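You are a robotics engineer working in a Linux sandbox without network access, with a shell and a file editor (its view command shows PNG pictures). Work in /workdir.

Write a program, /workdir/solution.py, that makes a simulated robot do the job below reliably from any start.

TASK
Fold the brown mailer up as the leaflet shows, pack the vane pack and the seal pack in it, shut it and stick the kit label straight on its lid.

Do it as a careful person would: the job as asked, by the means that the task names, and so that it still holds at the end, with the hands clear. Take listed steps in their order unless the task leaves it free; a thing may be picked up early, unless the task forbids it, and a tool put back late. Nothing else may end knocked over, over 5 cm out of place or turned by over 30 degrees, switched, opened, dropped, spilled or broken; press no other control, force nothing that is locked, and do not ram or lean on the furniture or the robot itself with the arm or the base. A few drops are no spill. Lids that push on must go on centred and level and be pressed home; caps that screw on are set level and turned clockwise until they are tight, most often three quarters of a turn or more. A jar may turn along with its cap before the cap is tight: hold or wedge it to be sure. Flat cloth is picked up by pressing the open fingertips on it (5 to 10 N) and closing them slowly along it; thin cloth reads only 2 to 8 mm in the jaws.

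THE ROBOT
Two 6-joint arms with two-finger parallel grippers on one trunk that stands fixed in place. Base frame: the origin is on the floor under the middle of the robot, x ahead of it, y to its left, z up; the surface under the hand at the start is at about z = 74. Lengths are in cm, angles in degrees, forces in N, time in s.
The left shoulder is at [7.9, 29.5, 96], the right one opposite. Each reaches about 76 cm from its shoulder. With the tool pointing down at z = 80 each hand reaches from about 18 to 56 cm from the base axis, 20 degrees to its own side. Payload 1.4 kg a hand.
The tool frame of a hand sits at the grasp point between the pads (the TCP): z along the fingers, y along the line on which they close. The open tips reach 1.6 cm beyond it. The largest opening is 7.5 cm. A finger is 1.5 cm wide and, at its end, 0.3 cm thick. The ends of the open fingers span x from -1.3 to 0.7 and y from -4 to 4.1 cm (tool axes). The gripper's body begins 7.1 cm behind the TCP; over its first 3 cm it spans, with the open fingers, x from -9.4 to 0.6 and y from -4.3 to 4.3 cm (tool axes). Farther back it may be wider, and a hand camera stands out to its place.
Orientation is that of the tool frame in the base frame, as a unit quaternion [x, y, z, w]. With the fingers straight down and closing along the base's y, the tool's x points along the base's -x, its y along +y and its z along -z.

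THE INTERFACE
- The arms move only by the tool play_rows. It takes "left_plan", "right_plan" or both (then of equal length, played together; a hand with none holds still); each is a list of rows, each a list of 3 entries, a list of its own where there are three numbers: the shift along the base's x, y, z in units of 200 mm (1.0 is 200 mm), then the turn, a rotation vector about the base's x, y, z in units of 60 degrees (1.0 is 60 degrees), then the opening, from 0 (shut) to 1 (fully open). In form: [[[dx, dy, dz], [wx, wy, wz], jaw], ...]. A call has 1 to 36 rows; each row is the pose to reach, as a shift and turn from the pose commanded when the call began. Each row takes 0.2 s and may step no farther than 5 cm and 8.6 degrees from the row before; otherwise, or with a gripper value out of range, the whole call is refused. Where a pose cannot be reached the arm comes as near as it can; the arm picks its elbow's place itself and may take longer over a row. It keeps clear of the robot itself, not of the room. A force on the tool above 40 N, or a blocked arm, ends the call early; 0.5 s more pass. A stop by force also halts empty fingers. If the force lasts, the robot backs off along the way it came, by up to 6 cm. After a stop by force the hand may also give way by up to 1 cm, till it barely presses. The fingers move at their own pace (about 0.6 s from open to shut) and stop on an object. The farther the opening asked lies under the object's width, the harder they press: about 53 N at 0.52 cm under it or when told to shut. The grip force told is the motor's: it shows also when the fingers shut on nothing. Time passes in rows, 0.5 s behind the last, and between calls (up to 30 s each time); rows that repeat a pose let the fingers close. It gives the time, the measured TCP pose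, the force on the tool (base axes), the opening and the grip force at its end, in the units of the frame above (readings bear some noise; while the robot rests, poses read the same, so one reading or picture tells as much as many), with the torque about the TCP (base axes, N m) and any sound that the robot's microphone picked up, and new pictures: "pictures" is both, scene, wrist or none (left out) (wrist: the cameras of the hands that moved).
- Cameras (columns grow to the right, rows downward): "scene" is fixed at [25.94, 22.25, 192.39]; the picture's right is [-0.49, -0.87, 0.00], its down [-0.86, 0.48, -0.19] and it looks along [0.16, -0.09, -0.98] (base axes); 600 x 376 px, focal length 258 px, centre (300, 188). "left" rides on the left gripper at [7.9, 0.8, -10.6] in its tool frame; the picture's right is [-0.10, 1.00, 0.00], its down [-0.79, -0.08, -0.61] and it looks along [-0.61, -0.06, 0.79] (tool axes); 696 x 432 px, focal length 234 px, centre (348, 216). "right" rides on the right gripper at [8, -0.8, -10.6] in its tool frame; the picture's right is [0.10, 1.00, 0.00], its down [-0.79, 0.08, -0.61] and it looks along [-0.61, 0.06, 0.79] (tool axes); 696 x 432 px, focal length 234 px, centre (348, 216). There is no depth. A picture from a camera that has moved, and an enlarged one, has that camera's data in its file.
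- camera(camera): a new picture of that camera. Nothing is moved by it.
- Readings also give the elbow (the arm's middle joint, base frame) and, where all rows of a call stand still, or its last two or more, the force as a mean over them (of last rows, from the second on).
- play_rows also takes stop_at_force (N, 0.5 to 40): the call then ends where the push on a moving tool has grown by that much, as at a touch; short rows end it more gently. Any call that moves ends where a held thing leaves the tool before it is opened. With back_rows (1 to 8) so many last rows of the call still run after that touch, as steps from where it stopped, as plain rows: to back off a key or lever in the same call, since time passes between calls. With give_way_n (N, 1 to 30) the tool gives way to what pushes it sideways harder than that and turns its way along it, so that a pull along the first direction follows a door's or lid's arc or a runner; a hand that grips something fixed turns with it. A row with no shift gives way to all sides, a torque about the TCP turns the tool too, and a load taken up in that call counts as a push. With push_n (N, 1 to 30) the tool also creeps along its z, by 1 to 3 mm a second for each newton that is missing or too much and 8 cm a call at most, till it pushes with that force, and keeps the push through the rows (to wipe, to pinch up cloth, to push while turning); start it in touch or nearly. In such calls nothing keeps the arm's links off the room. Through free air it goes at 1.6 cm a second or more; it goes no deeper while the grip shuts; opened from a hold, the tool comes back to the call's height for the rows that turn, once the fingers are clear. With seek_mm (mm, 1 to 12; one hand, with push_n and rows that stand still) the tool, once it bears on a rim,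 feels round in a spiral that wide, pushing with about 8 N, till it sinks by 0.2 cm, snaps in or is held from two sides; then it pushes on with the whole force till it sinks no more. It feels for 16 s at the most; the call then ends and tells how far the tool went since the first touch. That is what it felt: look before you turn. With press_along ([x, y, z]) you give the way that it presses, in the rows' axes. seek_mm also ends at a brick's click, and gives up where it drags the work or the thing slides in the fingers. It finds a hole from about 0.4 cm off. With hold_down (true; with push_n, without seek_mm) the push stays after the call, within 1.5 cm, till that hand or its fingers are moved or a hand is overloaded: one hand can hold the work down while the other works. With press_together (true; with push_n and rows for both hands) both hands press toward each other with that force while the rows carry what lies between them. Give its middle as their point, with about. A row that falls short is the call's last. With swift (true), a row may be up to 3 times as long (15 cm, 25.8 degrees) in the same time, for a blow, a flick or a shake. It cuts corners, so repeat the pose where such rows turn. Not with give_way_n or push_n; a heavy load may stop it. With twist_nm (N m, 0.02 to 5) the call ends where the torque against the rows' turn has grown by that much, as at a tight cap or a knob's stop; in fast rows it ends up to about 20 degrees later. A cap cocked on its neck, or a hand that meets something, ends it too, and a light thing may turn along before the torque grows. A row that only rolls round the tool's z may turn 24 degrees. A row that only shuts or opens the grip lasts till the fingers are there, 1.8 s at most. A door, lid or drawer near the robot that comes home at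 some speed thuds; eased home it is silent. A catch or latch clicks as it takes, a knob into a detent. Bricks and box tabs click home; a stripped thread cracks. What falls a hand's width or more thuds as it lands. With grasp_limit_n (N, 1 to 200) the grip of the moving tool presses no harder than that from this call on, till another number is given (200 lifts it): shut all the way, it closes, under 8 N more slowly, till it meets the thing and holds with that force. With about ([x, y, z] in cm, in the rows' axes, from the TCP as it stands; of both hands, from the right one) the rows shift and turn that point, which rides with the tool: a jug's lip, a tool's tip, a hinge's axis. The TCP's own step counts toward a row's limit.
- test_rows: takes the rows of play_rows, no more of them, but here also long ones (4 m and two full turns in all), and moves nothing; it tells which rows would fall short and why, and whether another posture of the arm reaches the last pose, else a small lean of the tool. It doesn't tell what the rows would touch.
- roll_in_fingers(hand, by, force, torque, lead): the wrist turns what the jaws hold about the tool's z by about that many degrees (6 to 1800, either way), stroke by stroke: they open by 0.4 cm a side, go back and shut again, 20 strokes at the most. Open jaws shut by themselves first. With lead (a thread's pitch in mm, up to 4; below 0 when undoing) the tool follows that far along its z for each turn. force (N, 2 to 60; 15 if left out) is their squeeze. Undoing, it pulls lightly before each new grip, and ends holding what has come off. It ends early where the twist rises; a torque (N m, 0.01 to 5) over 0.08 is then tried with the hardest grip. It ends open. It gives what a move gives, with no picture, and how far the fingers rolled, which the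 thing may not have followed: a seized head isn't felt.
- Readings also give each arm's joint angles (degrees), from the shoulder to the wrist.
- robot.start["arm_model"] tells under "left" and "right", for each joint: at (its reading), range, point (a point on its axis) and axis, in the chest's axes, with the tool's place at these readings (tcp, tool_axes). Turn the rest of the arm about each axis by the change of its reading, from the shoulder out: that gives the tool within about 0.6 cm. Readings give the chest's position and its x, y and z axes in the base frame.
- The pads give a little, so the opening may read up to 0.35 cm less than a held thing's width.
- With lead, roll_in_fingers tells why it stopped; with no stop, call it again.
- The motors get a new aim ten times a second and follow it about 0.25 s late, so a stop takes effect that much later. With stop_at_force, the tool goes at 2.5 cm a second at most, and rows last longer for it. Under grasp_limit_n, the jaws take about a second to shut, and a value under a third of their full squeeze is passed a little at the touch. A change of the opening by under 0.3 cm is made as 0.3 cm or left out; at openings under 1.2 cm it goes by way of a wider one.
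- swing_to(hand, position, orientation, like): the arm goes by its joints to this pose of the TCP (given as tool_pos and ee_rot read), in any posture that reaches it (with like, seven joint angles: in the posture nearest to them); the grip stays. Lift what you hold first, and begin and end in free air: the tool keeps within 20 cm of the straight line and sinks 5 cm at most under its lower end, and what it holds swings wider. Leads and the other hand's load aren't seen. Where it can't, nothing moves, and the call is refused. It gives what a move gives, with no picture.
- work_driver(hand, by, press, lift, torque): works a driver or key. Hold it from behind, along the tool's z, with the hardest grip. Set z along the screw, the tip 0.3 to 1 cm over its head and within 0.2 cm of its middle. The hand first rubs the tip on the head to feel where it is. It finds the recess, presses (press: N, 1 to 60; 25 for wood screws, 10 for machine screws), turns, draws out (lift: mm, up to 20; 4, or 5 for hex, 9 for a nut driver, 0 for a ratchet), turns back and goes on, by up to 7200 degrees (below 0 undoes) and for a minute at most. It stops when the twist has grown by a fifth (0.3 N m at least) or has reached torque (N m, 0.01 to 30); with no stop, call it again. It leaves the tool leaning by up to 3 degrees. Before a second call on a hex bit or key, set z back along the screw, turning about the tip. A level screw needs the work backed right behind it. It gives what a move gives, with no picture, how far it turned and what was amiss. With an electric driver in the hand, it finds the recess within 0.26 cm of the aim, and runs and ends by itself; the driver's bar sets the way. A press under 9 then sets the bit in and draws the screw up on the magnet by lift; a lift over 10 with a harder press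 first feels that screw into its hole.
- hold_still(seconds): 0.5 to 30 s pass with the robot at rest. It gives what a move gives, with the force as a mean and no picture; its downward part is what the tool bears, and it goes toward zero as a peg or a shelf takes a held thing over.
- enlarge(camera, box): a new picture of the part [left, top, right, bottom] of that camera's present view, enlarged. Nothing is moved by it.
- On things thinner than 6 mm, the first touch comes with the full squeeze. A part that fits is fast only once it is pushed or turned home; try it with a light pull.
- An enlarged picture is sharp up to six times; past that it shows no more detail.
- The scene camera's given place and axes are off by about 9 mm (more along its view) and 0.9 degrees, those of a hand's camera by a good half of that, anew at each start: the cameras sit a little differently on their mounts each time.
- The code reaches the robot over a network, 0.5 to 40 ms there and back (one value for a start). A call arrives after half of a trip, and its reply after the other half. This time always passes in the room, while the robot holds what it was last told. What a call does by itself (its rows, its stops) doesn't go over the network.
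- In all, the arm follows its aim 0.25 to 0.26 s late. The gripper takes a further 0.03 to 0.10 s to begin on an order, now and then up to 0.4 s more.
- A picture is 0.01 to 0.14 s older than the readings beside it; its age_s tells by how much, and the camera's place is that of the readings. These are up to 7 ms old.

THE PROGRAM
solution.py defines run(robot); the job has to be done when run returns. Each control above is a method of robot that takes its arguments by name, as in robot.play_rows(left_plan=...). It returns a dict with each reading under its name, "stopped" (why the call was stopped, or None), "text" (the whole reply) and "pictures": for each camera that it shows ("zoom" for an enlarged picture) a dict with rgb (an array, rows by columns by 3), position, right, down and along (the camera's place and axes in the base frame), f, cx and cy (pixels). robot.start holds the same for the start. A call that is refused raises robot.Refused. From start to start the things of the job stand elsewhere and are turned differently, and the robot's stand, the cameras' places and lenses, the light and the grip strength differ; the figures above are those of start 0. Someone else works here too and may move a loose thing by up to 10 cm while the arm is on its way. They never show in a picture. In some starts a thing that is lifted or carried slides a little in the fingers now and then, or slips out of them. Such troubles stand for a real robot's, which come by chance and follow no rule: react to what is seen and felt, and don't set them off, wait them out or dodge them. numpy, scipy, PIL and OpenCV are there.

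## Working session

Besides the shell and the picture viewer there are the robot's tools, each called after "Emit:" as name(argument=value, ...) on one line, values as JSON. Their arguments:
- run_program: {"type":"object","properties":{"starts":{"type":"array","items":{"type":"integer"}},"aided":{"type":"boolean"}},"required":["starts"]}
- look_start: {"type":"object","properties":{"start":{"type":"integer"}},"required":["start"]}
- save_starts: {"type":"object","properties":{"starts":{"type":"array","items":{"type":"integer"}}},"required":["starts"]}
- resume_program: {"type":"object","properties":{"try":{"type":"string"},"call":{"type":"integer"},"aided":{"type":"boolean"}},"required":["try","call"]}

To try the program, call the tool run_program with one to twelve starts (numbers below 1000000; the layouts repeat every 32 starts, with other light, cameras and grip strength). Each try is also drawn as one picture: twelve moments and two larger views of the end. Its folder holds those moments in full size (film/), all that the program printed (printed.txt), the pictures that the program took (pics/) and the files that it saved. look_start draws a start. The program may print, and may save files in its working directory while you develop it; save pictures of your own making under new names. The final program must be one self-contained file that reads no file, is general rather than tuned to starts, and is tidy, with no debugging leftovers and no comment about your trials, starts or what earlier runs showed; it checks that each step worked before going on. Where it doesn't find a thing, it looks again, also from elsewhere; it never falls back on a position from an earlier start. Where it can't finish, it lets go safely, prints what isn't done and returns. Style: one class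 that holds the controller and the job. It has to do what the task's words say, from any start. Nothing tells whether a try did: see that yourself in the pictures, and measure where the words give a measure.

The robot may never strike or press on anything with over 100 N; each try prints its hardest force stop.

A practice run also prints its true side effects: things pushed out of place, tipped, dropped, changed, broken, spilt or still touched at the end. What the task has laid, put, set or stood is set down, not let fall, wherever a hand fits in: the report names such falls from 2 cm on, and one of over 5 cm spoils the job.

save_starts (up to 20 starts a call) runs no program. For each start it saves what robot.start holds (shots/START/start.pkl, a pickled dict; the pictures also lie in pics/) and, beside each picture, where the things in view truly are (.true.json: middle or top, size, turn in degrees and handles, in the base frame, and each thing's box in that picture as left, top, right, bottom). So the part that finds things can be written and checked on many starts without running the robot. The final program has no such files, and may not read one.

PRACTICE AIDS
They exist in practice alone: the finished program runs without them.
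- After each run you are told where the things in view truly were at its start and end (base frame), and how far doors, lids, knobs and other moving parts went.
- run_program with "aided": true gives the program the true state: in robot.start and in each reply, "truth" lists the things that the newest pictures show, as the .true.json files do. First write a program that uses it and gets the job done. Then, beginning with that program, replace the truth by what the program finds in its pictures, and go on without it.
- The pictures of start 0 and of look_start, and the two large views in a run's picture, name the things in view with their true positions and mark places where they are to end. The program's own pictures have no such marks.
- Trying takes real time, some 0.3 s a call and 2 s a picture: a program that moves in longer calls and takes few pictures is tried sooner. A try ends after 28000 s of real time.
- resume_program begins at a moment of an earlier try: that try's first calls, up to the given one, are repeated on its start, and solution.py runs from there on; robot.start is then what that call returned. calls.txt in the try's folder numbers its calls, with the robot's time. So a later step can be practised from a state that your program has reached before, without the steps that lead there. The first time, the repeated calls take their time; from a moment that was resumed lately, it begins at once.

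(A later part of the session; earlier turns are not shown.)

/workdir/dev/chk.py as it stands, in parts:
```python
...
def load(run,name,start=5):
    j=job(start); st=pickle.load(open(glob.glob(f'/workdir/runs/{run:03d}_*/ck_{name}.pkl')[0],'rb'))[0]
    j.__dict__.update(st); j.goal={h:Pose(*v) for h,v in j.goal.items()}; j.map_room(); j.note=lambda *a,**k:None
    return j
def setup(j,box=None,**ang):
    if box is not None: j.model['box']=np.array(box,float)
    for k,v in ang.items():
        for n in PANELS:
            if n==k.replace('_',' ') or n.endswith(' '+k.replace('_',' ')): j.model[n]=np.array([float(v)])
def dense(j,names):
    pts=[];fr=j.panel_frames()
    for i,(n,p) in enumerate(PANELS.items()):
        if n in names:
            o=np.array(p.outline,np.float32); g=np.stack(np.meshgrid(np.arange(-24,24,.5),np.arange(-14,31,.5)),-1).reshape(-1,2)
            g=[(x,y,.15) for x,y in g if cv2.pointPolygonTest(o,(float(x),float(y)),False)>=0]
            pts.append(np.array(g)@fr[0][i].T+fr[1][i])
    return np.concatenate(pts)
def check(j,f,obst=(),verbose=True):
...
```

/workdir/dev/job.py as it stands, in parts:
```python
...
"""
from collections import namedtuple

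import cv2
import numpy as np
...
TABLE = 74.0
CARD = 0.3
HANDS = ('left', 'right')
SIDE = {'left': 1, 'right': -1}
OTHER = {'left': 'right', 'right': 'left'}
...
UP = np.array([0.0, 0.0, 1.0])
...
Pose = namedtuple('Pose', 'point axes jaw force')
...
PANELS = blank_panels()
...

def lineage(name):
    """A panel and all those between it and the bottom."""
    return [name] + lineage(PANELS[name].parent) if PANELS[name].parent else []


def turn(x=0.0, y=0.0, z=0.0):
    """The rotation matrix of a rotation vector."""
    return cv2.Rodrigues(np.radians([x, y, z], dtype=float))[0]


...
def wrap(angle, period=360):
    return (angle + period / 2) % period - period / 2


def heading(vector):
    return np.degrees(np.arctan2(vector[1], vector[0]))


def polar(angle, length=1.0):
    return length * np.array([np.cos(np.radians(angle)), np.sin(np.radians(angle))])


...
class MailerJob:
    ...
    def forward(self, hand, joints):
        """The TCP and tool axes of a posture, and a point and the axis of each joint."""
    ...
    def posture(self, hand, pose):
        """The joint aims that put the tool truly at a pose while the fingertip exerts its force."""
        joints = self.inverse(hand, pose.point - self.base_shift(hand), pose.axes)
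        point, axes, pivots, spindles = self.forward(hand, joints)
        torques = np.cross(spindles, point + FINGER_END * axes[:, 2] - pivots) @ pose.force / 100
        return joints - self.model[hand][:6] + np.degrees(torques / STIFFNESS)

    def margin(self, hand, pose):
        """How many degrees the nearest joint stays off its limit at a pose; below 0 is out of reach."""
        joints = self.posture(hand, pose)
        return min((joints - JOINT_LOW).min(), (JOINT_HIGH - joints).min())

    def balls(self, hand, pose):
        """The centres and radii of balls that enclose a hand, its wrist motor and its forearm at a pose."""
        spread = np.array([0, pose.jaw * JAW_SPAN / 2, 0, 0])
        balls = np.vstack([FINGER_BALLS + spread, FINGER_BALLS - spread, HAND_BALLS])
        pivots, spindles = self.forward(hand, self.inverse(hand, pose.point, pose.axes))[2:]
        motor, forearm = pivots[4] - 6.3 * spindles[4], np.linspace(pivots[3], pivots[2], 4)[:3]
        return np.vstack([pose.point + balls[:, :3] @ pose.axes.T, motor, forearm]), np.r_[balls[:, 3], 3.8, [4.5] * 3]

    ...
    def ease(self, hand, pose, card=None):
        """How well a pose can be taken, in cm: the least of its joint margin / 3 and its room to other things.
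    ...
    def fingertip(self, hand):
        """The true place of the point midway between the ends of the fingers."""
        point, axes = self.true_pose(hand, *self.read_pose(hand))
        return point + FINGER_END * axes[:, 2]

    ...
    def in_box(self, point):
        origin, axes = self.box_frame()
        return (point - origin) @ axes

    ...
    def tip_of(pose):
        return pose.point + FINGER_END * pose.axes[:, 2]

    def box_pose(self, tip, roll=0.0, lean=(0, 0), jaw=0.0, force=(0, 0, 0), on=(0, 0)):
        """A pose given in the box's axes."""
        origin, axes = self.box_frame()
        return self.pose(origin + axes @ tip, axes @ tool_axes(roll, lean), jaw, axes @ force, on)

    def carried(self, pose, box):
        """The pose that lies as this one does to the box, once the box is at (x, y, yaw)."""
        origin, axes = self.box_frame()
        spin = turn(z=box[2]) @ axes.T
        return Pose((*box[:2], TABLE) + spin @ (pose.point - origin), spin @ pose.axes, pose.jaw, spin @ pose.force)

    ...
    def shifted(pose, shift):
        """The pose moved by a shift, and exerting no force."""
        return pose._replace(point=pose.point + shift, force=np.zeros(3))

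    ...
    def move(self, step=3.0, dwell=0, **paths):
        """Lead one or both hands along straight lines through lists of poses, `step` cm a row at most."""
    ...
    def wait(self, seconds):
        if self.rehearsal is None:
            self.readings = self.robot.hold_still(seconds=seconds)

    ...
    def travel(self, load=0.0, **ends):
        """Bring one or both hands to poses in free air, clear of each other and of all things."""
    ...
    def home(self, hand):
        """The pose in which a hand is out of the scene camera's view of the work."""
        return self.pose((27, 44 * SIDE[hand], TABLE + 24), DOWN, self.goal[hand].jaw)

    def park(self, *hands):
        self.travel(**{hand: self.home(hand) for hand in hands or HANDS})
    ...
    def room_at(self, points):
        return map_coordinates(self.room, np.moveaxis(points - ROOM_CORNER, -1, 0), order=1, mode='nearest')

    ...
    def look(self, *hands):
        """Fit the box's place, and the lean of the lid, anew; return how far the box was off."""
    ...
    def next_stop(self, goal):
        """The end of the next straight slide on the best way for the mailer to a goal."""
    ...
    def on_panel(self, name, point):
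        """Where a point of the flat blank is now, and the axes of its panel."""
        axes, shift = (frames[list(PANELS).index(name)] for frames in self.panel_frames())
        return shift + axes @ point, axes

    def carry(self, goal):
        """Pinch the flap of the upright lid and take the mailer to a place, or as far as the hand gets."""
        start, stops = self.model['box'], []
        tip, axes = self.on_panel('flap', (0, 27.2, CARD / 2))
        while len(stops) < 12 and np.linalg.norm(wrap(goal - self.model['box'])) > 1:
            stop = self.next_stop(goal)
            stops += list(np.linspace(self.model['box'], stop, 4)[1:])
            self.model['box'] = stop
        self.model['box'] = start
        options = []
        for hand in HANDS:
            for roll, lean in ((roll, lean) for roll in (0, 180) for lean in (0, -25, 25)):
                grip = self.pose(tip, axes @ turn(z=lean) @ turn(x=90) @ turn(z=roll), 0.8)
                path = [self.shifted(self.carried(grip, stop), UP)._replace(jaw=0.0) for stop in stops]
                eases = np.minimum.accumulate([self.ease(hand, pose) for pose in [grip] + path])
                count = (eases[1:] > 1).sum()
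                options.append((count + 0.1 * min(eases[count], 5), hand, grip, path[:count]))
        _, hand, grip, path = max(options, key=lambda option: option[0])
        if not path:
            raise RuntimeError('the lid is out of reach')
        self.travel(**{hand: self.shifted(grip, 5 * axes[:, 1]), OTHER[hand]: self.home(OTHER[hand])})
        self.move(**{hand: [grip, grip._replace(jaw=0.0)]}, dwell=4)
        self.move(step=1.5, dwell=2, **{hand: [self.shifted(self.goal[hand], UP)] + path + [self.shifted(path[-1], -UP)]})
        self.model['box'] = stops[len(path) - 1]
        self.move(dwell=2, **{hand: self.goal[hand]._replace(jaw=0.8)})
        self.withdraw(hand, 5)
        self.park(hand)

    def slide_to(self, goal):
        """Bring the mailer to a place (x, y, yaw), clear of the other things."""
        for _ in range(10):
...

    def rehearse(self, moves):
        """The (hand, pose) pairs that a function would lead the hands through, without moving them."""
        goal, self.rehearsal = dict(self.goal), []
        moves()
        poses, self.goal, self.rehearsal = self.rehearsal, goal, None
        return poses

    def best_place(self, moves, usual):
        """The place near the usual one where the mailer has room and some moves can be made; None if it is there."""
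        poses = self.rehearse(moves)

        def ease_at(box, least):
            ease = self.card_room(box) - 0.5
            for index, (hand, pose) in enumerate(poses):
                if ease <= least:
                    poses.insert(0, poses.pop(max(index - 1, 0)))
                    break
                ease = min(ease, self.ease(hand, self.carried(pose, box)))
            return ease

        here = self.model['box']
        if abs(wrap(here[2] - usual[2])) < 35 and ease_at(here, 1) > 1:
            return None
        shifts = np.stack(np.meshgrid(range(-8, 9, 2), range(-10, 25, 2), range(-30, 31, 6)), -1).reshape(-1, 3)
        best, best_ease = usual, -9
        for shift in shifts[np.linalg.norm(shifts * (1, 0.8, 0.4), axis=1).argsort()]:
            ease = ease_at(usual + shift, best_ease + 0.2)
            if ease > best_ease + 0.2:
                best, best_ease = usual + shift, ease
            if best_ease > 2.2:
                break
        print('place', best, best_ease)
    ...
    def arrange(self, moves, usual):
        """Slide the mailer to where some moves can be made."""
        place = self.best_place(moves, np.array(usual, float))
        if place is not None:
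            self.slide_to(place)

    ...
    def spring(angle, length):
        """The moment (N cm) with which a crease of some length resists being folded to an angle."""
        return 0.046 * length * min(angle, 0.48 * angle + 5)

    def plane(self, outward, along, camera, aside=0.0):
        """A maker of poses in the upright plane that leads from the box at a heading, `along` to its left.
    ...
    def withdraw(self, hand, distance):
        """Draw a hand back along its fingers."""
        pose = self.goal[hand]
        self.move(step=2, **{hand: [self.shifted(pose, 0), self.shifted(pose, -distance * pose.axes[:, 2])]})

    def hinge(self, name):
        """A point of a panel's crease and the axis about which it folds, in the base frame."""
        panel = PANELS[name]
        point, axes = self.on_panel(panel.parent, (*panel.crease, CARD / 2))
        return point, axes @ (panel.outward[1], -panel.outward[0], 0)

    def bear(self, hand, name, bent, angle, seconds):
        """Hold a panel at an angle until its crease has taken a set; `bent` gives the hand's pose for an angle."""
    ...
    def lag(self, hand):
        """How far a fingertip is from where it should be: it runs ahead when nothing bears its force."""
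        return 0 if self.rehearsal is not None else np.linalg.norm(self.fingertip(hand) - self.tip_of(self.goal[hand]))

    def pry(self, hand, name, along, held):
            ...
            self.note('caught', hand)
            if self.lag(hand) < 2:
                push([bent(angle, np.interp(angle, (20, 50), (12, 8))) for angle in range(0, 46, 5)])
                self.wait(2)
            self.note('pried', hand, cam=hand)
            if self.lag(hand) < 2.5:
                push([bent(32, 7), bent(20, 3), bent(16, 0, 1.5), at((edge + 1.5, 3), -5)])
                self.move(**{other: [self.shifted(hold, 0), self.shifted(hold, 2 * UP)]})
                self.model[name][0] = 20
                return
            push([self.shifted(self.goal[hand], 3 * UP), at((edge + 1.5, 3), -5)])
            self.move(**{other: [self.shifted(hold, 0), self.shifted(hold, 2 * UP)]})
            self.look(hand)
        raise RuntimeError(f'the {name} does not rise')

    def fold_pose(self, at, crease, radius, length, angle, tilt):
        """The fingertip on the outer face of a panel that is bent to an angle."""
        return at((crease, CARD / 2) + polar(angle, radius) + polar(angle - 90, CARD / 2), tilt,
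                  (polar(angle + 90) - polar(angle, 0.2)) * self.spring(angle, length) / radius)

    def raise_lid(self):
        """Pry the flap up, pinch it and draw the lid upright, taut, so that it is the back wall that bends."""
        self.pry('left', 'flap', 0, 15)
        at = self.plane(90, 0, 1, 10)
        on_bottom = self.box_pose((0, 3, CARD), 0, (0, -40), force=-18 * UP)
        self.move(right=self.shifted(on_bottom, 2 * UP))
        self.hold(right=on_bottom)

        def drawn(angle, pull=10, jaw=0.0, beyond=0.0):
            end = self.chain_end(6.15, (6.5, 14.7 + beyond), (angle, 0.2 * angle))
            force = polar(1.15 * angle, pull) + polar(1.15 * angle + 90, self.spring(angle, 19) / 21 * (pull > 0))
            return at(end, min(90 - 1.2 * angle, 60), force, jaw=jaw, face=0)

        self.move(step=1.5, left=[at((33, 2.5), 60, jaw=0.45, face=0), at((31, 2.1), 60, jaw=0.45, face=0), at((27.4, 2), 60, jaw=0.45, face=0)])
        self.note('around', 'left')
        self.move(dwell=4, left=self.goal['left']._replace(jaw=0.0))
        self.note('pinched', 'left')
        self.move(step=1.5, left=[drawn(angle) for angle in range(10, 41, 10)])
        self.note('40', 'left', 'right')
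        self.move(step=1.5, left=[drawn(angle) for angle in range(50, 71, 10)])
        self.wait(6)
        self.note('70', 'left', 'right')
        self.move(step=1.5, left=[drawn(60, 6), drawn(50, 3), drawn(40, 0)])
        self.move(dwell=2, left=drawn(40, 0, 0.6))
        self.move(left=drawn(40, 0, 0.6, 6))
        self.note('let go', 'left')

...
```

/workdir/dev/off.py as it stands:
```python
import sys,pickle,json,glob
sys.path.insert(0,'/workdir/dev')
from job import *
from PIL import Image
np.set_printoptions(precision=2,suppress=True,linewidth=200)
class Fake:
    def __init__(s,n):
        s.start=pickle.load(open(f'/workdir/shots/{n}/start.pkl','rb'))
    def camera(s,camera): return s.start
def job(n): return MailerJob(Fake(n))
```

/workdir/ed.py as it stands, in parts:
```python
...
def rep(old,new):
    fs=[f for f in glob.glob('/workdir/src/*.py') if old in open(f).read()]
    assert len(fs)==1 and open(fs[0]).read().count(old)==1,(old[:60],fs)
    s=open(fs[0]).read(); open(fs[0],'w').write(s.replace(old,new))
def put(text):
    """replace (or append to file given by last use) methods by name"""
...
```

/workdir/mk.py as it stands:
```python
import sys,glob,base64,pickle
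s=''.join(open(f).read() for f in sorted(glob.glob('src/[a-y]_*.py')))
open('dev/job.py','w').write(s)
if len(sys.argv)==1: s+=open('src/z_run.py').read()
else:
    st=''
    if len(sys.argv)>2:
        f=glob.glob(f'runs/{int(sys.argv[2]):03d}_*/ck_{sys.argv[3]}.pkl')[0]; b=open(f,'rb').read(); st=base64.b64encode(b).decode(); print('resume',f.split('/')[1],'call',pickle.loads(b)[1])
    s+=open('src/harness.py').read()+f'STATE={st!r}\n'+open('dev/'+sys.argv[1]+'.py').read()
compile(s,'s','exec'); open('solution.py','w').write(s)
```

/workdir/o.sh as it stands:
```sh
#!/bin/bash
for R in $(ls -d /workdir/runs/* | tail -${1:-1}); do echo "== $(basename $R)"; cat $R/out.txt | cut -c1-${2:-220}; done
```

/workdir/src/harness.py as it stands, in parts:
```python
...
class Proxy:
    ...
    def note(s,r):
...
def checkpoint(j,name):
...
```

```bash
cd /workdir; cat > /tmp/e.py <<'EOF'
from ed import *
put('''
    def rehearse(self, moves):
        """The (hand, pose) pairs that a function would lead the hands through, without moving them."""
        goal, model, self.rehearsal = dict(self.goal), deepcopy(self.model), []
        moves()
        poses, self.goal, self.model, self.rehearsal = self.rehearsal, goal, model, None
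        return poses

    def raise_front_wall(self):
        """Push the front wall up by its edge, then over-fold it."""
        at, leant = self.plane(-90, -2.6, -1, 20), self.plane(-90, -1, -1, 33)
        hold = self.box_pose((4.5, 1.5, 0.6), 180, (44, -10), force=(0, -3, -17))
        self.travel(left=at((13.5, 2.6), 12, up=1.5), right=self.shifted(hold, 2 * UP))
        self.hold(right=hold)

        def bent(angle, share=1.0):
            return self.fold_pose(leant, 6.15, 5, 19 * share, angle, np.interp(angle, (75, 120), (22, 35)))

        self.move(step=0.7, left=[
            at((6.15, 0) + polar(angle, 6.5), tilt, polar(angle + 90, 0.14 * (angle - 20)) - polar(angle, press), up=1.5)
            for angle, tilt, press in ((25, 12, 2), (25, 12, 6), (33, 12, 6), (41, 12, 5), (50, 14, 4), (60, 17, 3), (70, 20, 2))])
        self.note('70', 'left', 'right')
        self.move(step=0.8, left=[bent(angle) for angle in range(79, 110, 10)])
        self.note('109', 'left', 'right')
        self.move(step=0.8, left=[bent(angle) for angle in range(119, 150, 10)])
        self.bear('left', 'front', bent, 148, 25)
        self.move(step=1.2, left=[bent(angle, (angle - 85) / 80) for angle in range(135, 84, -10)] + [at((9, 6), 20), at((9, 10), 10)])
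        self.note('done', 'left')
        self.withdraw('right', 10)
        self.model['front'][0] = 88
''')
rep("from collections import namedtuple\n","from collections import namedtuple\nfrom copy import deepcopy\n")
rep("self.model[name][0] = 20","self.model[name][0] = 24")
EOF
python /tmp/e.py; cat > dev/x13.py <<'EOF'
def experiment(j):
    j.model['front'][0]=24
    j.arrange(j.raise_front_wall,(41,0,-90)); j.park(); j.look(); j.note('A'); print(j.model['box']); checkpoint(j,'A')
    j.raise_front_wall(); j.park(); j.look(); j.note('front'); print(j.model['box']); checkpoint(j,'front')
EOF
cat > /tmp/c.py <<'EOF'
import sys; sys.path.insert(0,'/workdir/dev')
from chk import *
j=load(69,'back'); j.look=lambda *a:0
setup(j,(41,0,-90),front=24)
print(check(j,j.raise_front_wall,obst=['lid','back','flap','left wing','right wing','right back ear'],verbose=False))
EOF
python mk.py x13 69 back; python /tmp/c.py
```

```text
resume 069_start5 call 194
[33.67  6.28  0.79  0.6   1.18]
```

Emit:
resume_program(try="069_start5", call=194, aided=true)

```text
start 5: the program ran to its end; ended at 395 s after 44 calls; force stops 0; side effects: none; picture: runs/070_start5/film.png
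truly, at the start (base frame, cm): brown mailer middle [38.9, -1.4, 74.1], turned -93.0 degrees; vane pack middle [37.3, 35.7, 74.9], turned -81.0 degrees; brown mailer inside top [39.3, -1.4, 74.3], turned -93.0 degrees; seal pack middle [53.7, 22.4, 74.8], turned 74.0 degrees; kit label middle [55.7, -31.2, 81.5], turned -119.0 degrees; brown mailer right front ear middle [29.1, -13.2, 74.1], turned to -0.0 degrees (shut 90.0, open 0.0); brown mailer right outer wall middle [38.3, -14.4, 74.1], turned to 0.0 degrees (shut 90.0, open 0.0); brown mailer right wall top middle [38.2, -18.0, 74.1], turned to 0.0 degrees (shut 90.0, open 0.0); brown mailer front wall middle [29.6, -0.9, 74.1], turned to 0.0 degrees (shut 90.0, open 0.0); brown mailer right inner wall middle [38.0, -21.5, 74.1], turned to 0.0 degrees (shut 90.0, open 0.0); brown mailer right back ear middle [47.6, -14.0, 74.1], turned to 0.0 degrees (shut 90.0, open 0.0); brown mailer back wall middle [48.3, -1.8, 74.1], turned to -0.0 degrees (shut 90.0, open 0.0); brown mailer left front ear middle [30.2, 11.3, 74.1], turned to -0.0 degrees (shut 90.0, open 0.0); brown mailer left outer wall middle [39.5, 11.7, 74.1], turned to 0.0 degrees (shut 90.0, open 0.0); brown mailer right lid wing middle [57.1, -13.3, 74.1], turned to 0.0 degrees (shut 90.0, open 0.0); brown mailer lid middle [57.5, -2.2, 74.1], turned to -0.0 degrees (shut 90.0, open 0.0)
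truly, at the end (base frame, cm): brown mailer middle [43.8, -0.4, 74.1], turned -97.0 degrees; vane pack middle [28.5, 54.1, 74.9], turned -180.0 degrees; brown mailer inside top [44.2, -0.4, 74.3], turned -97.0 degrees; seal pack middle [39.8, 54.2, 74.8], turned 0.0 degrees; kit label middle [55.7, -31.2, 81.5], turned -119.0 degrees; brown mailer right inner wall middle [41.3, -20.4, 74.2], turned to -0.0 degrees (shut 90.0, open 0.0); brown mailer right wall top middle [41.7, -16.9, 74.2], turned to 0.3 degrees (shut 90.0, open 0.0); label feeder middle [58.6, -32.8, 77.7], turned -119.0 degrees; brown mailer left inner wall middle [46.3, 19.7, 74.2], turned to -0.0 degrees (shut 90.0, open 0.0); brown mailer right front ear middle [35.3, -11.6, 77.2], turned to -15.1 degrees (shut 90.0, open 0.0); brown mailer left front ear middle [38.5, 12.6, 77.2], turned to -12.5 degrees (shut 90.0, open 0.0); brown mailer right lid wing middle [49.2, -12.3, 86.7], turned to 0.1 degrees (shut 90.0, open 0.0); brown mailer left wall top middle [45.9, 16.2, 74.2], turned to 0.2 degrees (shut 90.0, open 0.0); brown mailer right outer wall middle [42.2, -13.4, 74.2], turned to 0.0 degrees (shut 90.0, open 0.0); brown mailer right back ear middle [49.4, -13.3, 77.2], turned to -18.2 degrees (shut 90.0, open 0.0); brown mailer left lid wing middle [52.0, 9.8, 86.7], turned to 0.1 degrees (shut 90.0, open 0.0)
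truly, parts that move: brown mailer right front ear turns from 90 (shut) to 0 (open) degrees: -0 at the start, -28 to -0 on the way, -15.1 at the end; brown mailer right outer wall turns from 90 (shut) to 0 (open) degrees: 0 at the start, 0 to 0.5 on the way, 0 at the end; brown mailer right wall top turns from 90 (shut) to 0 (open) degrees: 0 at the start, 0 to 0.4 on the way, 0.3 at the end; brown mailer front wall turns from 90 (shut) to 0 (open) degrees: 0 at the start, 0 to 146.2 on the way, 87.3 at the end; brown mailer right inner wall turns from 90 (shut) to 0 (open) degrees: 0 at the start, 0 to 0 on the way, -0 at the end; brown mailer right back ear turns from 90 (shut) to 0 (open) degrees: 0 at the start, -35.7 to 0.1 on the way, -18.2 at the end; brown mailer back wall turns from 90 (shut) to 0 (open) degrees: -0 at the start, -0 to 148.7 on the way, 86.7 at the end; brown mailer left front ear turns from 90 (shut) to 0 (open) degrees: -0 at the start, -27.4 to 0.1 on the way, -12.5 at the end
```

```bash
cd /workdir; ./o.sh 1 230
```

```text
== 070_start5
place [ 43.   0. -90.] 2.6765118802866645
331 #206 A front=25? back=88? flap=12? lbe=-18? rbe=-18? box [42.7, -0.1] -90.0 tilt 0
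[ 42.45  -0.12 -89.61]
CHECKPOINT A call 207 clock 332.3
345 #211 70 front=79 back=88 flap=12? lbe=-18? rbe=-18 box [42.7, -0.1] -90.0 tilt 0 l [-2.58 -6.97  5.31] want [-2.6  -8.44  4.49] F [-5.14 -5.47  0.1 ] w 0.0 r [4.86 0.69 0.29] want [4.5 1.5 0.6] F [ 1.9   0.69 19.4 ] w 0.0
347 #213 109 front=114 back=88 flap=12? lbe=-18? rfe=-4 rbe=-18 box [42.8, -0.1] -91.0 tilt 0 l [-2.17 -4.41  4.77] want [-1.   -4.92  4.77] F [-1.54 -5.89 10.2 ] w 0.0 r [4.87 0.73 0.29] want [4.5 1.5 0.6] F [ 1.11  0.89 18.1 ] w
351 #217 bear 149 front=142 back=87 flap=12? lfe=-14 lbe=-18? rfe=-18 rbe=-18 box [43.8, -0.4] -97.0 tilt 0 l [-1.61 -1.92  3.12] want [-1.   -2.16  2.65] F [-4.86 -9.47 18.3 ] w 0.0
353 #220 bear 151 front=144 back=87 flap=12? lfe=-20 lbe=-18? rfe=-22 rbe=-18 box [43.8, -0.4] -97.0 tilt 0 l [-1.6  -1.85  2.99] want [-1.   -2.1   2.54] F [-3.85 -6.87 17.  ] w 0.0
357 #223 bear 150 front=146 back=87 flap=12? lfe=-25 lbe=-18? rfe=-27 rbe=-18 box [43.8, -0.4] -97.0 tilt 0 l [-1.61 -1.72  2.99] want [-1.   -2.15  2.62] F [-1.53 -4.39 10.  ] w 0.0
363 #226 bear 149 front=146 back=87 flap=12? lfe=-27 lbe=-18? rfe=-28 rbe=-18 box [43.8, -0.4] -97.0 tilt 0 l [-1.62 -1.69  3.01] want [-1.   -2.21  2.71] F [ 1.19 -1.51 10.8 ] w 0.0
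372 #229 bear 147 front=146 back=87 flap=12? lfe=-27 lbe=-18? rfe=-28 rbe=-18 box [43.8, -0.4] -97.0 tilt 0 l [-1.62 -1.68  3.01] want [-1.   -2.26  2.8 ] F [-0.61 -1.9  10.  ] w 0.0
385 #232 done front=142 back=87 flap=12? lfe=-19 lbe=-18 rfe=-20 rbe=-18 box [43.8, -0.4] -97.0 tilt 0 l [-2.69 -9.36  9.91] want [-2.6  -9.3   9.95] F [ 4.02  2.57 -2.7 ] w 0.0
394 #237 front front=87? back=87? flap=12? lfe=-12 lbe=-18? rfe=-15 rbe=-18 box [43.8, -0.4] -97.0 tilt 0
[ 43.58  -0.4  -96.86]
CHECKPOINT front call 238 clock 394.9
real 79 cpu 5
```

```bash
cd /workdir; cat > /tmp/e.py <<'EOF'
from ed import *
put('''
    def hold(self, hand, pose):
        """Press the mailer to the table."""
        self.move(step=0.7, **{hand: [self.shifted(pose, 0), pose]})

    def push(self, hand, poses, step=0.8):
        """Lead one hand through some poses while the other, which holds the mailer down, braces against it."""
        hold = self.goal[OTHER[hand]]
        braced = [hold._replace(force=hold.force * UP - pose.force * (0.65, 0.65, 0)) for pose in poses]
        self.move(step, **{hand: poses, OTHER[hand]: braced})

    def withdraw(self, hand, distance):
        """Draw a hand back along its fingers."""
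        pose = self.goal[hand]
        self.move(step=2, **{hand: [self.shifted(pose, 0), self.shifted(pose, -distance * pose.axes[:, 2])]})

    def bear(self, hand, name, bent, angle, seconds):
        """Hold a panel at an angle until its crease has taken a set; `bent` gives the hand's pose for an angle."""
        if self.rehearsal is not None:
            return
        point, axis = self.hinge(name)
        aim = angle
        for pause in (0.5, 0.1 * seconds, 0.2 * seconds, 0.3 * seconds)[:2 + int(seconds) // 10]:
            self.wait(max(pause, 0.5))
            got, wanted = (np.cross(axis, tip - point) for tip in (self.fingertip(hand), self.tip_of(bent(angle))))
            aim = np.clip(aim + heading((got @ wanted, np.cross(got, wanted) @ axis)), angle - 30, angle + 25)
            self.push(hand, [bent(aim)], 0.5)
            self.note(f'bear {aim:.0f}', hand)
        self.wait(max(0.4 * seconds, 0.5))

    def pry(self, hand, name, along, held):
        """Raise the free edge of the front wall or the flap by friction, so far that it stays off the table.

        The other hand holds the card down `held` cm behind that edge. The push grows slowly, since a
        fingertip that jerks over the table hops on to the card.
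        """
        way, other = PANELS[name].outward[1], OTHER[hand]
        crease, edge = way * PANELS[name].crease[1], max(way * y for _, y in PANELS[name].outline)
        length = 2 * max(x for x, _ in PANELS[name].outline)

        def bent(angle, press, off=0.0):
            force = polar(angle + 90, self.spring(angle, length) / (edge - crease)) if angle else (0, -2.5)
            return at((crease + off, 0.2) + polar(angle, edge - crease), -5 - 0.15 * angle, force - polar(angle, press))

        for _ in range(5):
            at = self.plane(90 * way, along, way, 8)
            hold = self.box_pose((along, way * (edge - held), CARD), 0, (0, -43 * way), force=-18 * UP)
            self.travel(**{hand: at((edge + 1, 2), -5), other: self.shifted(hold, 2 * UP)})
            self.hold(other, hold)
            self.push(hand, [at((edge + 0.8 * max(1 - press / 4, 0), 0.2), -5, (-press, -np.interp(press, (4, 12), (2.5, 3.5))))
                             for press in (*np.arange(0, 6, 0.5), *range(6, 13))], 0.7)
            if self.lag(hand) < 2:
                self.push(hand, [bent(angle, np.interp(angle, (20, 50), (12, 8))) for angle in range(0, 46, 5)], 0.7)
                self.wait(2)
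            self.note('pried', hand, cam=hand)
            risen = self.lag(hand) < 2.5
            back = [bent(32, 7), bent(20, 3), bent(16, 0, 1.5)] if risen else [self.shifted(self.goal[hand], 3 * UP)]
            self.push(hand, back + [at((edge + 1.5, 3), -5)])
            self.withdraw(other, 3)
            if risen:
                self.model[name][0] = 24
                return
            self.look(hand)
        raise RuntimeError(f'the {name} does not rise')

    def raise_front_wall(self):
        """Push the front wall up by its edge, then over-fold it."""
        at, leant = self.plane(-90, -2.6, -1, 20), self.plane(-90, -1, -1, 33)
        hold = self.box_pose((4.5, 1.7, 0.6), 180, (44, -6), force=-17 * UP)
        self.travel(left=at((13.5, 2.6), 12, up=1.5), right=self.shifted(hold, 2 * UP))
        self.hold('right', hold)

        def bent(angle, share=1.0):
            return self.fold_pose(leant, 6.15, 5, 19 * share, angle, np.interp(angle, (75, 120), (22, 35)))

        self.push('left', [
            at((6.15, 0) + polar(angle, 6.5), tilt, polar(angle + 90, 0.14 * (angle - 20)) - polar(angle, press), up=1.5)
            for angle, tilt, press in ((25, 12, 2), (25, 12, 6), (33, 12, 6), (41, 12, 5), (50, 14, 4), (60, 17, 3), (70, 20, 2))]
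            + [bent(angle) for angle in range(79, 150, 10)])
        self.bear('left', 'front', bent, 147, 25)
        self.push('left', [bent(angle, (angle - 85) / 80) for angle in range(135, 84, -10)] + [at((9, 6), 20), at((9, 10), 10)], 1.2)
        self.note('done', 'left', 'right')
        self.withdraw('right', 10)
        self.model['front'][0] = 87

    def hold_bottom(self, hand, offset=3.0):
        """The pose in which a hand presses on the bottom between the walls, leaning to its own side."""
        side = -SIDE[hand]
        return self.box_pose((side * offset, 0, 0.6), 90 + 90 * side, (40 * side, -4), force=-17 * UP)

    def fold_ear(self, hand, end):
        """Swing the front (-1) or back (1) ear on a hand's side in and against its wall, low down, so that it stays across."""
        side, name = -SIDE[hand], f'{hand} {"back" if end > 0 else "front"} ear'
        angles, rolls, outward, backward = EAR_POSES[end]

        def bent(angle, share=1.0, radius=4.3, height=1.6):
            mirror = np.array([side, -end, 1])
            along, normal = np.r_[polar(angle), 0] * mirror, np.r_[polar(angle - 90), 0] * mirror
            tip = (9.5 * side, 6.15 * end, height) + radius * along + (0.5 + 0.3 * abs(normal[0])) * normal
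            return self.box_pose(tip, 90 + side * np.interp(angle, angles, rolls),
                                 (side * np.interp(angle, angles, outward), np.interp(angle, angles, backward)),
                                 force=-normal * share * self.spring(angle + 15, 6) / radius)

        hold = self.hold_bottom(OTHER[hand])
        self.travel(**{hand: bent(-36, 0, 8, 3), OTHER[hand]: self.shifted(hold, 2 * UP)})
        self.hold(OTHER[hand], hold)
        self.push(hand, [bent(-36, 0)] + [bent(angle) for angle in range(-15, 91, 15)], 1.1)
        self.note('90', hand)
        self.push(hand, [bent(angle) for angle in range(105, 170, 15)], 1.1)
        self.bear(hand, name, bent, 168, 4)
        self.push(hand, [bent(angle, (angle - 90) / 100) for angle in range(150, 89, -15)] + [bent(65, 0), bent(65, 0, height=8)], 1.5)
        self.note('ear', hand)
        self.model[name][0] = 90
''')
rep("self.hold(right=on_bottom)\n\n        def drawn","self.hold('right', on_bottom)\n\n        def drawn")
rep("self.hold(right=on_bottom)\n\n        def bent","self.hold('right', on_bottom)\n\n        def bent")
rep('''

def lineage(name):''','''
# How the hand stands while it swings a front or a back ear: at the ear's angles, its roll, its lean outward and to the back.
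EAR_POSES = {-1: ((0, 90, 150), (90, 90, 90), (35, 44, 38), (-18, 0, 20)),
             1: ((0, 45, 90, 150), (0, 0, 30, 80), (55, 54, 48, 36), (0, -12, -22, -28))}


def lineage(name):''')
EOF
python /tmp/e.py; cat > dev/x14.py <<'EOF'
def experiment(j):
    for n in PANELS:
        if 'ear' in n: j.model[n][0]=-16
    for hand in ('left','right'):
        for end in (1,-1): j.fold_ear(hand,end)
        j.withdraw(OTHER[hand],8)
    j.park(); j.look(); j.note('ears'); print(j.model['box']); checkpoint(j,'ears')
EOF
cat > /tmp/c.py <<'EOF'
import sys; sys.path.insert(0,'/workdir/dev')
from chk import *
j=load(70,'front'); j.look=lambda *a:0
setup(j,(42,4,-90),front_ear=-16,back_ear=-16)
ob=['lid','flap','left wing','right wing']
check(j,lambda:j.fold_ear('right',1),obst=ob+['front','right front ear'],verbose=True)
for h in HANDS:
  for e in (1,-1): print(h,e,check(j,lambda:j.fold_ear(h,e),obst=ob,verbose=False))
EOF
python mk.py x14 70 front; python /tmp/c.py | awk '!/^l \[/ || n++<1'
```

```text
added push to /workdir/src/g_fold.py
added hold_bottom to /workdir/src/g_fold.py
added fold_ear to /workdir/src/g_fold.py
resume 070_start5 call 238
r [15.57 11.4   3.  ] margin gap room card table [16.88 99.    0.47  7.6   5.35] [  3.  78.  41.  58. -56.   8.]
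l [-3.   0.   2.6] margin gap room card table [53.77 23.25 16.51 -1.05  4.28] [-24.  31. 118.   2.  34.  58.]
r [12.58  9.22  1.6 ] margin gap room card table [32.87 22.31  0.32  5.65  3.95] [  7.  72.  58.  42. -55.  14.]
r [13.5   7.82  1.6 ] margin gap room card table [32.72 22.22  0.28  5.62  3.95] [  6.  68.  65.  40. -55.  12.]
r [13.8   6.65  1.6 ] margin gap room card table [32.58 21.62  0.22  5.54  3.95] [  6.  66.  71.  38. -55.  12.]
r [13.8  5.6  1.6] margin gap room card table [33.4  20.85  0.89  5.11  4.13] [  6.  60.  83.  26. -55.  15.]
r [13.55  4.56  1.6 ] margin gap room card table [34.4  19.89  1.94  4.71  4.26] [  7.  56.  93.  15. -54.  18.]
r [13.04  3.61  1.6 ] margin gap room card table [35.78 18.81  3.38  4.37  4.35] [  8.  52. 102.   3. -52.  22.]
r [12.31  2.81  1.6 ] margin gap room card table [39.52 17.61  5.97  3.12  3.35] [ 11.  47. 109.  -5. -48.  16.]
r [11.38  2.2   1.6 ] margin gap room card table [44.04 16.38  8.61  1.65  2.21] [ 14.  44. 115. -13. -44.  10.]
r [10.3   1.85  1.6 ] margin gap room card table [49.36 15.17 11.23  0.98  1.28] [ 18.  41. 119. -20. -39.   3.]
r [9.15 1.79 1.6 ] margin gap room card table [55.04 13.28 13.04  1.24  0.99] [ 22.  39. 120. -23. -33.  -7.]
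r [8.01 2.05 1.6 ] margin gap room card table [55.5  11.57 12.51  2.44  1.11] [ 26.  38. 120. -24. -26. -18.]
r [6.96 2.61 1.6 ] margin gap room card table [56.96  9.97 11.99  2.99  1.65] [ 30.  38. 118. -24. -20. -29.]
r [6.1  3.44 1.6 ] margin gap room card table [59.03  8.22 11.66  2.56  2.58] [ 32.  39. 116. -24. -14. -41.]
r [5.5  4.48 1.6 ] margin gap room card table [62.47  8.51 12.56  2.27  2.58] [ 32.  40. 113. -22. -13. -42.]
r [6.1  3.44 1.6 ] margin gap room card table [58.39  9.21 11.66  2.56  2.58] [ 33.  39. 117. -21. -14. -41.]
r [6.96 2.61 1.6 ] margin gap room card table [56.18 11.21 11.99  2.99  1.65] [ 30.  38. 119. -22. -20. -29.]
r [8.01 2.05 1.6 ] margin gap room card table [54.73 13.33 12.51  2.44  1.11] [ 26.  38. 120. -21. -25. -18.]
r [9.15 1.79 1.6 ] margin gap room card table [54.43 15.28 13.04  1.24  0.99] [ 22.  39. 121. -21. -31.  -7.]
r [10.3   1.85  1.6 ] margin gap room card table [51.08 17.01 11.23  0.98  1.28] [ 17.  41. 119. -19. -37.   3.]
r [12.02  2.58  1.6 ] margin gap room card table [42.5  18.86  6.84  2.56  2.95] [ 11.  46. 111.  -9. -46.  14.]
r [12.02  2.58  8.  ] margin gap room card table [42.5  17.92 10.73  1.68  9.35] [ 11.  36. 110.   3. -46.  14.]
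left 1 [26.73  7.84 -4.84 -0.62  0.99]
left -1 [10.68  7.15  2.39 -3.12  2.28]
right 1 [16.88  8.22  0.22 -1.05  0.99]
right -1 [21.13  6.18  2.39 -3.24  2.28]
```

```bash
cd /workdir; cat >> dev/chk.py <<'EOF'
BN=['f1','f2','f3','g1','g2','g3','body','fin','cam','mount','wrist','motor','fa1','fa2','fa3']
def worst(j,f,obst=()):
    seq=j.rehearse(f); cur={}; W={}
    P=dense(j,obst) if obst else None
    def put(k,v,h,p,b=''):
        if k not in W or v<W[k][0]: W[k]=(v,f"{h[0]}{j.in_box(j.tip_of(p)).round().astype(int)}{b}")
    for h,p in seq:
        cur[h]=Pose(*j.forward(h,j.posture(h,p)+j.model[h][:6])[:2],p.jaw,p.force)
        if len(cur)==2:
            A,B=[j.balls(k,cur[k]) for k in HANDS]; G=np.linalg.norm(A[0][:,None]-B[0],axis=2)-A[1][:,None]-B[1]; i,k=np.unravel_index(G.argmin(),G.shape); put('gap',G.min(),h,p,BN[i]+'/'+BN[k])
        c,r=j.balls(h,p); put('margin',j.margin(h,p),h,p); v=j.room_at(c)-r; put('room',v.min(),h,p,BN[v.argmin()])
        if obst: v=KDTree(P).query(c)[0]-r; put('card_'+h[0],v.min(),h,p,BN[v.argmin()])
        v=c[6:,2]-r[6:]-TABLE; put('table',v.min(),h,p,BN[6+v.argmin()])
    return ' | '.join(f'{k} {v:.1f} {s}' for k,(v,s) in W.items())
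EOF
cat > /tmp/c.py <<'EOF'
import sys; sys.path.insert(0,'/workdir/dev')
from chk import *
j=load(70,'front'); j.look=lambda *a:0
setup(j,(42,4,-90),front_ear=-16,back_ear=-16)
ob=['lid','flap','left wing','right wing']
for h in HANDS:
  for e in (1,-1): print(h,e,worst(j,lambda:j.fold_ear(h,e),obst=ob))
print([int(j.backdrop[:,y+70].argmax()) for y in range(-44,45,4)])
EOF
python /tmp/c.py; ls runs/070_start5/pics | tail -4; ls runs/070_start5/film | tail -3
```

```text
left 1 margin 26.7 l[-16  11   3] | room -4.8 l[-16  11   3]motor | card_l 1.0 l[-10   2   2]fin | table 1.0 l[-9  2  2]cam | gap 7.8 l[-6  3  2]f3/fin | card_r -0.6 r[3 0 3]motor
left -1 margin 10.7 l[-16 -11   3] | room 2.4 l[-16 -11   3]wrist | card_l -3.1 l[-5 -4  2]motor | table 2.3 r[3 0 1]cam | gap 7.2 r[3 0 1]fin/fin | card_r -0.6 r[3 0 3]motor
right 1 margin 16.9 r[16 11  3] | room 0.2 r[14  7  2]wrist | card_r 1.0 r[10  2  2]fin | table 1.0 r[9 2 2]cam | gap 8.2 r[6 3 2]fin/fin | card_l -1.0 l[-3  0  3]motor
right -1 margin 21.1 r[ 16 -11   3] | room 2.4 r[ 16 -11   3]wrist | card_r -3.2 r[ 5 -4  2]motor | table 2.3 l[-3  0  1]cam | gap 6.2 l[-3  0  1]fin/fin | card_l -1.0 l[-3  0  3]motor
[69, 70, 72, 72, 0, 0, 0, 70, 70, 73, 73, 72, 72, 69, 70, 71, 70, 70, 72, 64, 63, 64, 64]
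277_zoom.json
277_zoom.png
278_scene.json
278_scene.png
09_363s.png
10_394s.png
11_395s.png
```

```bash
cd /workdir; cat > /tmp/e.py <<'EOF'
from ed import *
rep('''EAR_POSES = {-1: ((0, 90, 150), (90, 90, 90), (35, 44, 38), (-18, 0, 20)),
             1: ((0, 45, 90, 150), (0, 0, 30, 80), (55, 54, 48, 36), (0, -12, -22, -28))}''',
'''EAR_POSES = {-1: ((0, 90, 150), (0, 0, 0), (50, 52, 54), (-10, -4, 4)),
             1: ((-20, 45, 90, 150), (0, 0, 30, 80), (52, 52, 46, 36), (-10, -18, -24, -28))}''')
rep("(40 * side, -4), force=-17","(42 * side, -8), force=-17")
rep("bent(-36, 0, 8, 3)","bent(-30, 0, 8, 3)")
EOF
python /tmp/e.py; python mk.py x14 70 front; sed -i 's/(42,4,-90)/(41,4,-90)/' /tmp/c.py; python /tmp/c.py
```

```text
resume 070_start5 call 238
left 1 margin 34.8 l[-13   4   2] | room -0.2 l[-16  11   3]motor | card_l 1.2 l[-10   2   2]fin | table 1.1 l[-9  2  2]cam | gap 8.7 r[3 0 1]fin/motor | card_r 1.0 r[3 0 3]motor
left -1 margin 32.3 l[-6 -3  2] | room 0.0 l[-16 -11   3]cam | card_l -0.1 l[-6 -3  2]fin | table 1.7 r[3 0 1]cam | gap 10.8 l[-6 -3  2]f1/fin | card_r 1.0 r[3 0 3]motor
right 1 margin 36.7 r[16 11  3] | room 0.9 r[16 11  3]fin | card_r 1.2 r[10  2  2]fin | table 1.1 r[9 2 2]cam | gap 9.3 r[6 3 2]fin/fin | card_l 0.5 l[-3  0  3]motor
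right -1 margin 33.3 r[ 16 -11   3] | room 0.0 r[ 16 -11   3]cam | card_r -0.1 r[ 6 -3  2]fin | table 1.7 l[-3  0  1]cam | gap 10.0 l[-3  0  1]f3/f1 | card_l 0.5 l[-3  0  3]motor
[69, 70, 72, 72, 0, 0, 0, 70, 70, 73, 73, 72, 72, 69, 70, 71, 70, 70, 72, 64, 63, 64, 64]
```

```bash
cd /workdir; cat > /tmp/e.py <<'EOF'
from ed import *
rep("(50, 52, 54), (-10, -4, 4))","(50, 52, 54), (0, -3, 0))")
rep("(-10, -18, -24, -28)","(-13, -18, -24, -28)")
rep("bent(-30, 0, 8, 3)","bent(-30, 0, 7, 3)")
EOF
python /tmp/e.py; cat > dev/x14.py <<'EOF'
def experiment(j):
    for n in PANELS:
        if 'ear' in n: j.model[n][0]=-16
    def ears(hand):
        for end in (-1,1): j.fold_ear(hand,end)
        j.withdraw(OTHER[hand],8)
    for hand in ('left','right'):
        j.arrange(lambda:ears(hand),(41,0,-90)); ears(hand)
        j.park(); j.look(); j.note('ears'); print(j.model['box']); checkpoint(j,hand)
EOF
python mk.py x14 70 front;  python /tmp/c.py
```

```text
resume 070_start5 call 238
left 1 margin 34.8 l[-13   4   2] | room 1.4 l[-15  10   3]motor | card_l 1.2 l[-10   2   2]fin | table 1.1 l[-9  2  2]cam | gap 8.7 r[3 0 1]fin/motor | card_r 1.0 r[3 0 3]motor
left -1 margin 32.8 l[-6 -3  2] | room 2.3 l[-15 -10   3]cam | card_l 0.3 l[-7 -3  2]fin | table 1.7 r[3 0 1]cam | gap 10.8 l[-6 -3  2]f1/fin | card_r 1.0 r[3 0 3]motor
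right 1 margin 37.7 r[15 10  3] | room 1.6 r[15 10  3]fin | card_r 1.2 r[10  2  2]fin | table 1.1 r[9 2 2]cam | gap 9.3 r[6 3 2]fin/fin | card_l 0.5 l[-3  0  3]motor
right -1 margin 35.0 r[ 6 -3  2] | room 2.3 r[ 15 -10   3]cam | card_r 0.3 r[ 7 -3  2]fin | table 1.7 l[-3  0  1]cam | gap 10.1 l[-3  0  1]f3/f1 | card_l 0.5 l[-3  0  3]motor
[69, 70, 72, 72, 0, 0, 0, 70, 70, 73, 73, 72, 72, 69, 70, 71, 70, 70, 72, 64, 63, 64, 64]
```

Emit:
resume_program(try="070_start5", call=238, aided=true)

```text
start 5: the program ran to its end; ended at 395 s after 0 calls; force stops 0; side effects: none; picture: runs/071_start5/film.png
truly, at the start (base frame, cm): brown mailer middle [38.9, -1.4, 74.1], turned -93.0 degrees; vane pack middle [37.3, 35.7, 74.9], turned -81.0 degrees; brown mailer inside top [39.3, -1.4, 74.3], turned -93.0 degrees; seal pack middle [53.7, 22.4, 74.8], turned 74.0 degrees; kit label middle [55.7, -31.2, 81.5], turned -119.0 degrees; brown mailer right front ear middle [29.1, -13.2, 74.1], turned to -0.0 degrees (shut 90.0, open 0.0); brown mailer right outer wall middle [38.3, -14.4, 74.1], turned to 0.0 degrees (shut 90.0, open 0.0); brown mailer right wall top middle [38.2, -18.0, 74.1], turned to 0.0 degrees (shut 90.0, open 0.0); brown mailer front wall middle [29.6, -0.9, 74.1], turned to 0.0 degrees (shut 90.0, open 0.0); brown mailer right inner wall middle [38.0, -21.5, 74.1], turned to 0.0 degrees (shut 90.0, open 0.0); brown mailer right back ear middle [47.6, -14.0, 74.1], turned to 0.0 degrees (shut 90.0, open 0.0); brown mailer back wall middle [48.3, -1.8, 74.1], turned to -0.0 degrees (shut 90.0, open 0.0); brown mailer left front ear middle [30.2, 11.3, 74.1], turned to -0.0 degrees (shut 90.0, open 0.0); brown mailer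 left outer wall middle [39.5, 11.7, 74.1], turned to 0.0 degrees (shut 90.0, open 0.0); brown mailer right lid wing middle [57.1, -13.3, 74.1], turned to 0.0 degrees (shut 90.0, open 0.0); brown mailer lid middle [57.5, -2.2, 74.1], turned to -0.0 degrees (shut 90.0, open 0.0)
truly, at the end (base frame, cm): brown mailer middle [43.8, -0.4, 74.1], turned -97.0 degrees; vane pack middle [28.5, 54.1, 74.9], turned -180.0 degrees; brown mailer inside top [44.2, -0.4, 74.3], turned -97.0 degrees; seal pack middle [39.8, 54.2, 74.8], turned 0.0 degrees; kit label middle [55.7, -31.2, 81.5], turned -119.0 degrees; brown mailer right inner wall middle [41.3, -20.4, 74.2], turned to -0.0 degrees (shut 90.0, open 0.0); brown mailer right wall top middle [41.7, -16.9, 74.2], turned to 0.3 degrees (shut 90.0, open 0.0); label feeder middle [58.6, -32.8, 77.7], turned -119.0 degrees; brown mailer left inner wall middle [46.3, 19.7, 74.2], turned to -0.0 degrees (shut 90.0, open 0.0); brown mailer right front ear middle [35.3, -11.6, 77.2], turned to -15.1 degrees (shut 90.0, open 0.0); brown mailer left front ear middle [38.5, 12.6, 77.2], turned to -12.5 degrees (shut 90.0, open 0.0); brown mailer right lid wing middle [49.2, -12.3, 86.7], turned to 0.1 degrees (shut 90.0, open 0.0); brown mailer left wall top middle [45.9, 16.2, 74.2], turned to 0.2 degrees (shut 90.0, open 0.0); brown mailer right outer wall middle [42.2, -13.4, 74.2], turned to 0.0 degrees (shut 90.0, open 0.0); brown mailer right back ear middle [49.4, -13.3, 77.2], turned to -18.2 degrees (shut 90.0, open 0.0); brown mailer left lid wing middle [52.0, 9.8, 86.7], turned to 0.1 degrees (shut 90.0, open 0.0)
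truly, parts that move: brown mailer right front ear turns from 90 (shut) to 0 (open) degrees: -0 at the start, -28 to -0 on the way, -15.1 at the end; brown mailer right outer wall turns from 90 (shut) to 0 (open) degrees: 0 at the start, 0 to 0.5 on the way, 0 at the end; brown mailer right wall top turns from 90 (shut) to 0 (open) degrees: 0 at the start, 0 to 0.3 on the way, 0.3 at the end; brown mailer front wall turns from 90 (shut) to 0 (open) degrees: 0 at the start, 0 to 146.2 on the way, 87.3 at the end; brown mailer right inner wall turns from 90 (shut) to 0 (open) degrees: 0 at the start, 0 to 0 on the way, -0 at the end; brown mailer right back ear turns from 90 (shut) to 0 (open) degrees: 0 at the start, -18.2 to 0 on the way, -18.2 at the end; brown mailer back wall turns from 90 (shut) to 0 (open) degrees: -0 at the start, -0 to 88.7 on the way, 86.7 at the end; brown mailer left front ear turns from 90 (shut) to 0 (open) degrees: -0 at the start, -27.4 to 0.1 on the way, -12.5 at the end
```

```bash
cd /workdir; ./o.sh 1 190
```

```text
== 071_start5
place [ 41.   0. -90.] 2.2870834875401123
EXC RuntimeError('a pose is out of reach') [('experiment', 1300), ('arrange', 943), ('slide_to', 901), ('carry', 884), ('travel', 412), ('move', 294), ('play', 299)]
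real 2 cpu 2
```

```bash
cd /workdir; cat > /tmp/e.py <<'EOF'
from ed import *
put('''
    def carry(self, goal):
        """Pinch the upright front wall, or else the flap, and take the mailer to a place, or as far as the hand gets."""
        start, stops = self.model['box'], []
        while len(stops) < 12 and np.linalg.norm(wrap(goal - self.model['box'])) > 1:
            stop = self.next_stop(goal)
            stops += list(np.linspace(self.model['box'], stop, 4)[1:])
            self.model['box'] = stop
        self.model['box'] = start
        name, spots, way = ('front', (-3, 3), -1) if self.model['front'][0] > 70 else ('flap', (0,), 1)
        options = []
        for hand, x, roll, lean in product(HANDS, spots, (0, 180), (0, -25, 25)):
            tip, axes = self.on_panel(name, (x, 27.2 if way > 0 else -9.8, CARD / 2))
            grip = self.pose(tip, axes @ turn(z=lean) @ turn(x=90 * way) @ turn(z=roll), 0.7)
            over = self.shifted(grip, -4.5 * grip.axes[:, 2])
            path = [self.shifted(self.carried(grip, stop), 0.7 * UP)._replace(jaw=0.0) for stop in stops]
            eases = np.minimum.accumulate([self.ease(hand, pose) for pose in [over, grip] + path])
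            count = (eases[2:] > 1).sum()
            options.append((count + 0.1 * min(eases[count + 1], 5), hand, over, grip, path[:count]))
        _, hand, over, grip, path = max(options, key=lambda option: option[0])
        if not path:
            raise RuntimeError('the mailer is out of reach')
        self.travel(**{hand: over, OTHER[hand]: self.home(OTHER[hand])})
        self.move(**{hand: [grip, grip._replace(jaw=0.0)]}, dwell=4)
        self.move(step=1.5, dwell=2, **{hand: [self.shifted(self.goal[hand], 0.7 * UP)] + path + [self.shifted(path[-1], -0.7 * UP)]})
        self.model['box'] = stops[len(path) - 1]
        self.move(dwell=2, **{hand: self.goal[hand]._replace(jaw=0.7)})
        self.withdraw(hand, 4.5)
        self.park(hand)
''')
rep("from copy import deepcopy\n","from copy import deepcopy\nfrom itertools import product\n")
EOF
python /tmp/e.py; python mk.py x14 70 front
```

```text
resume 070_start5 call 238
```

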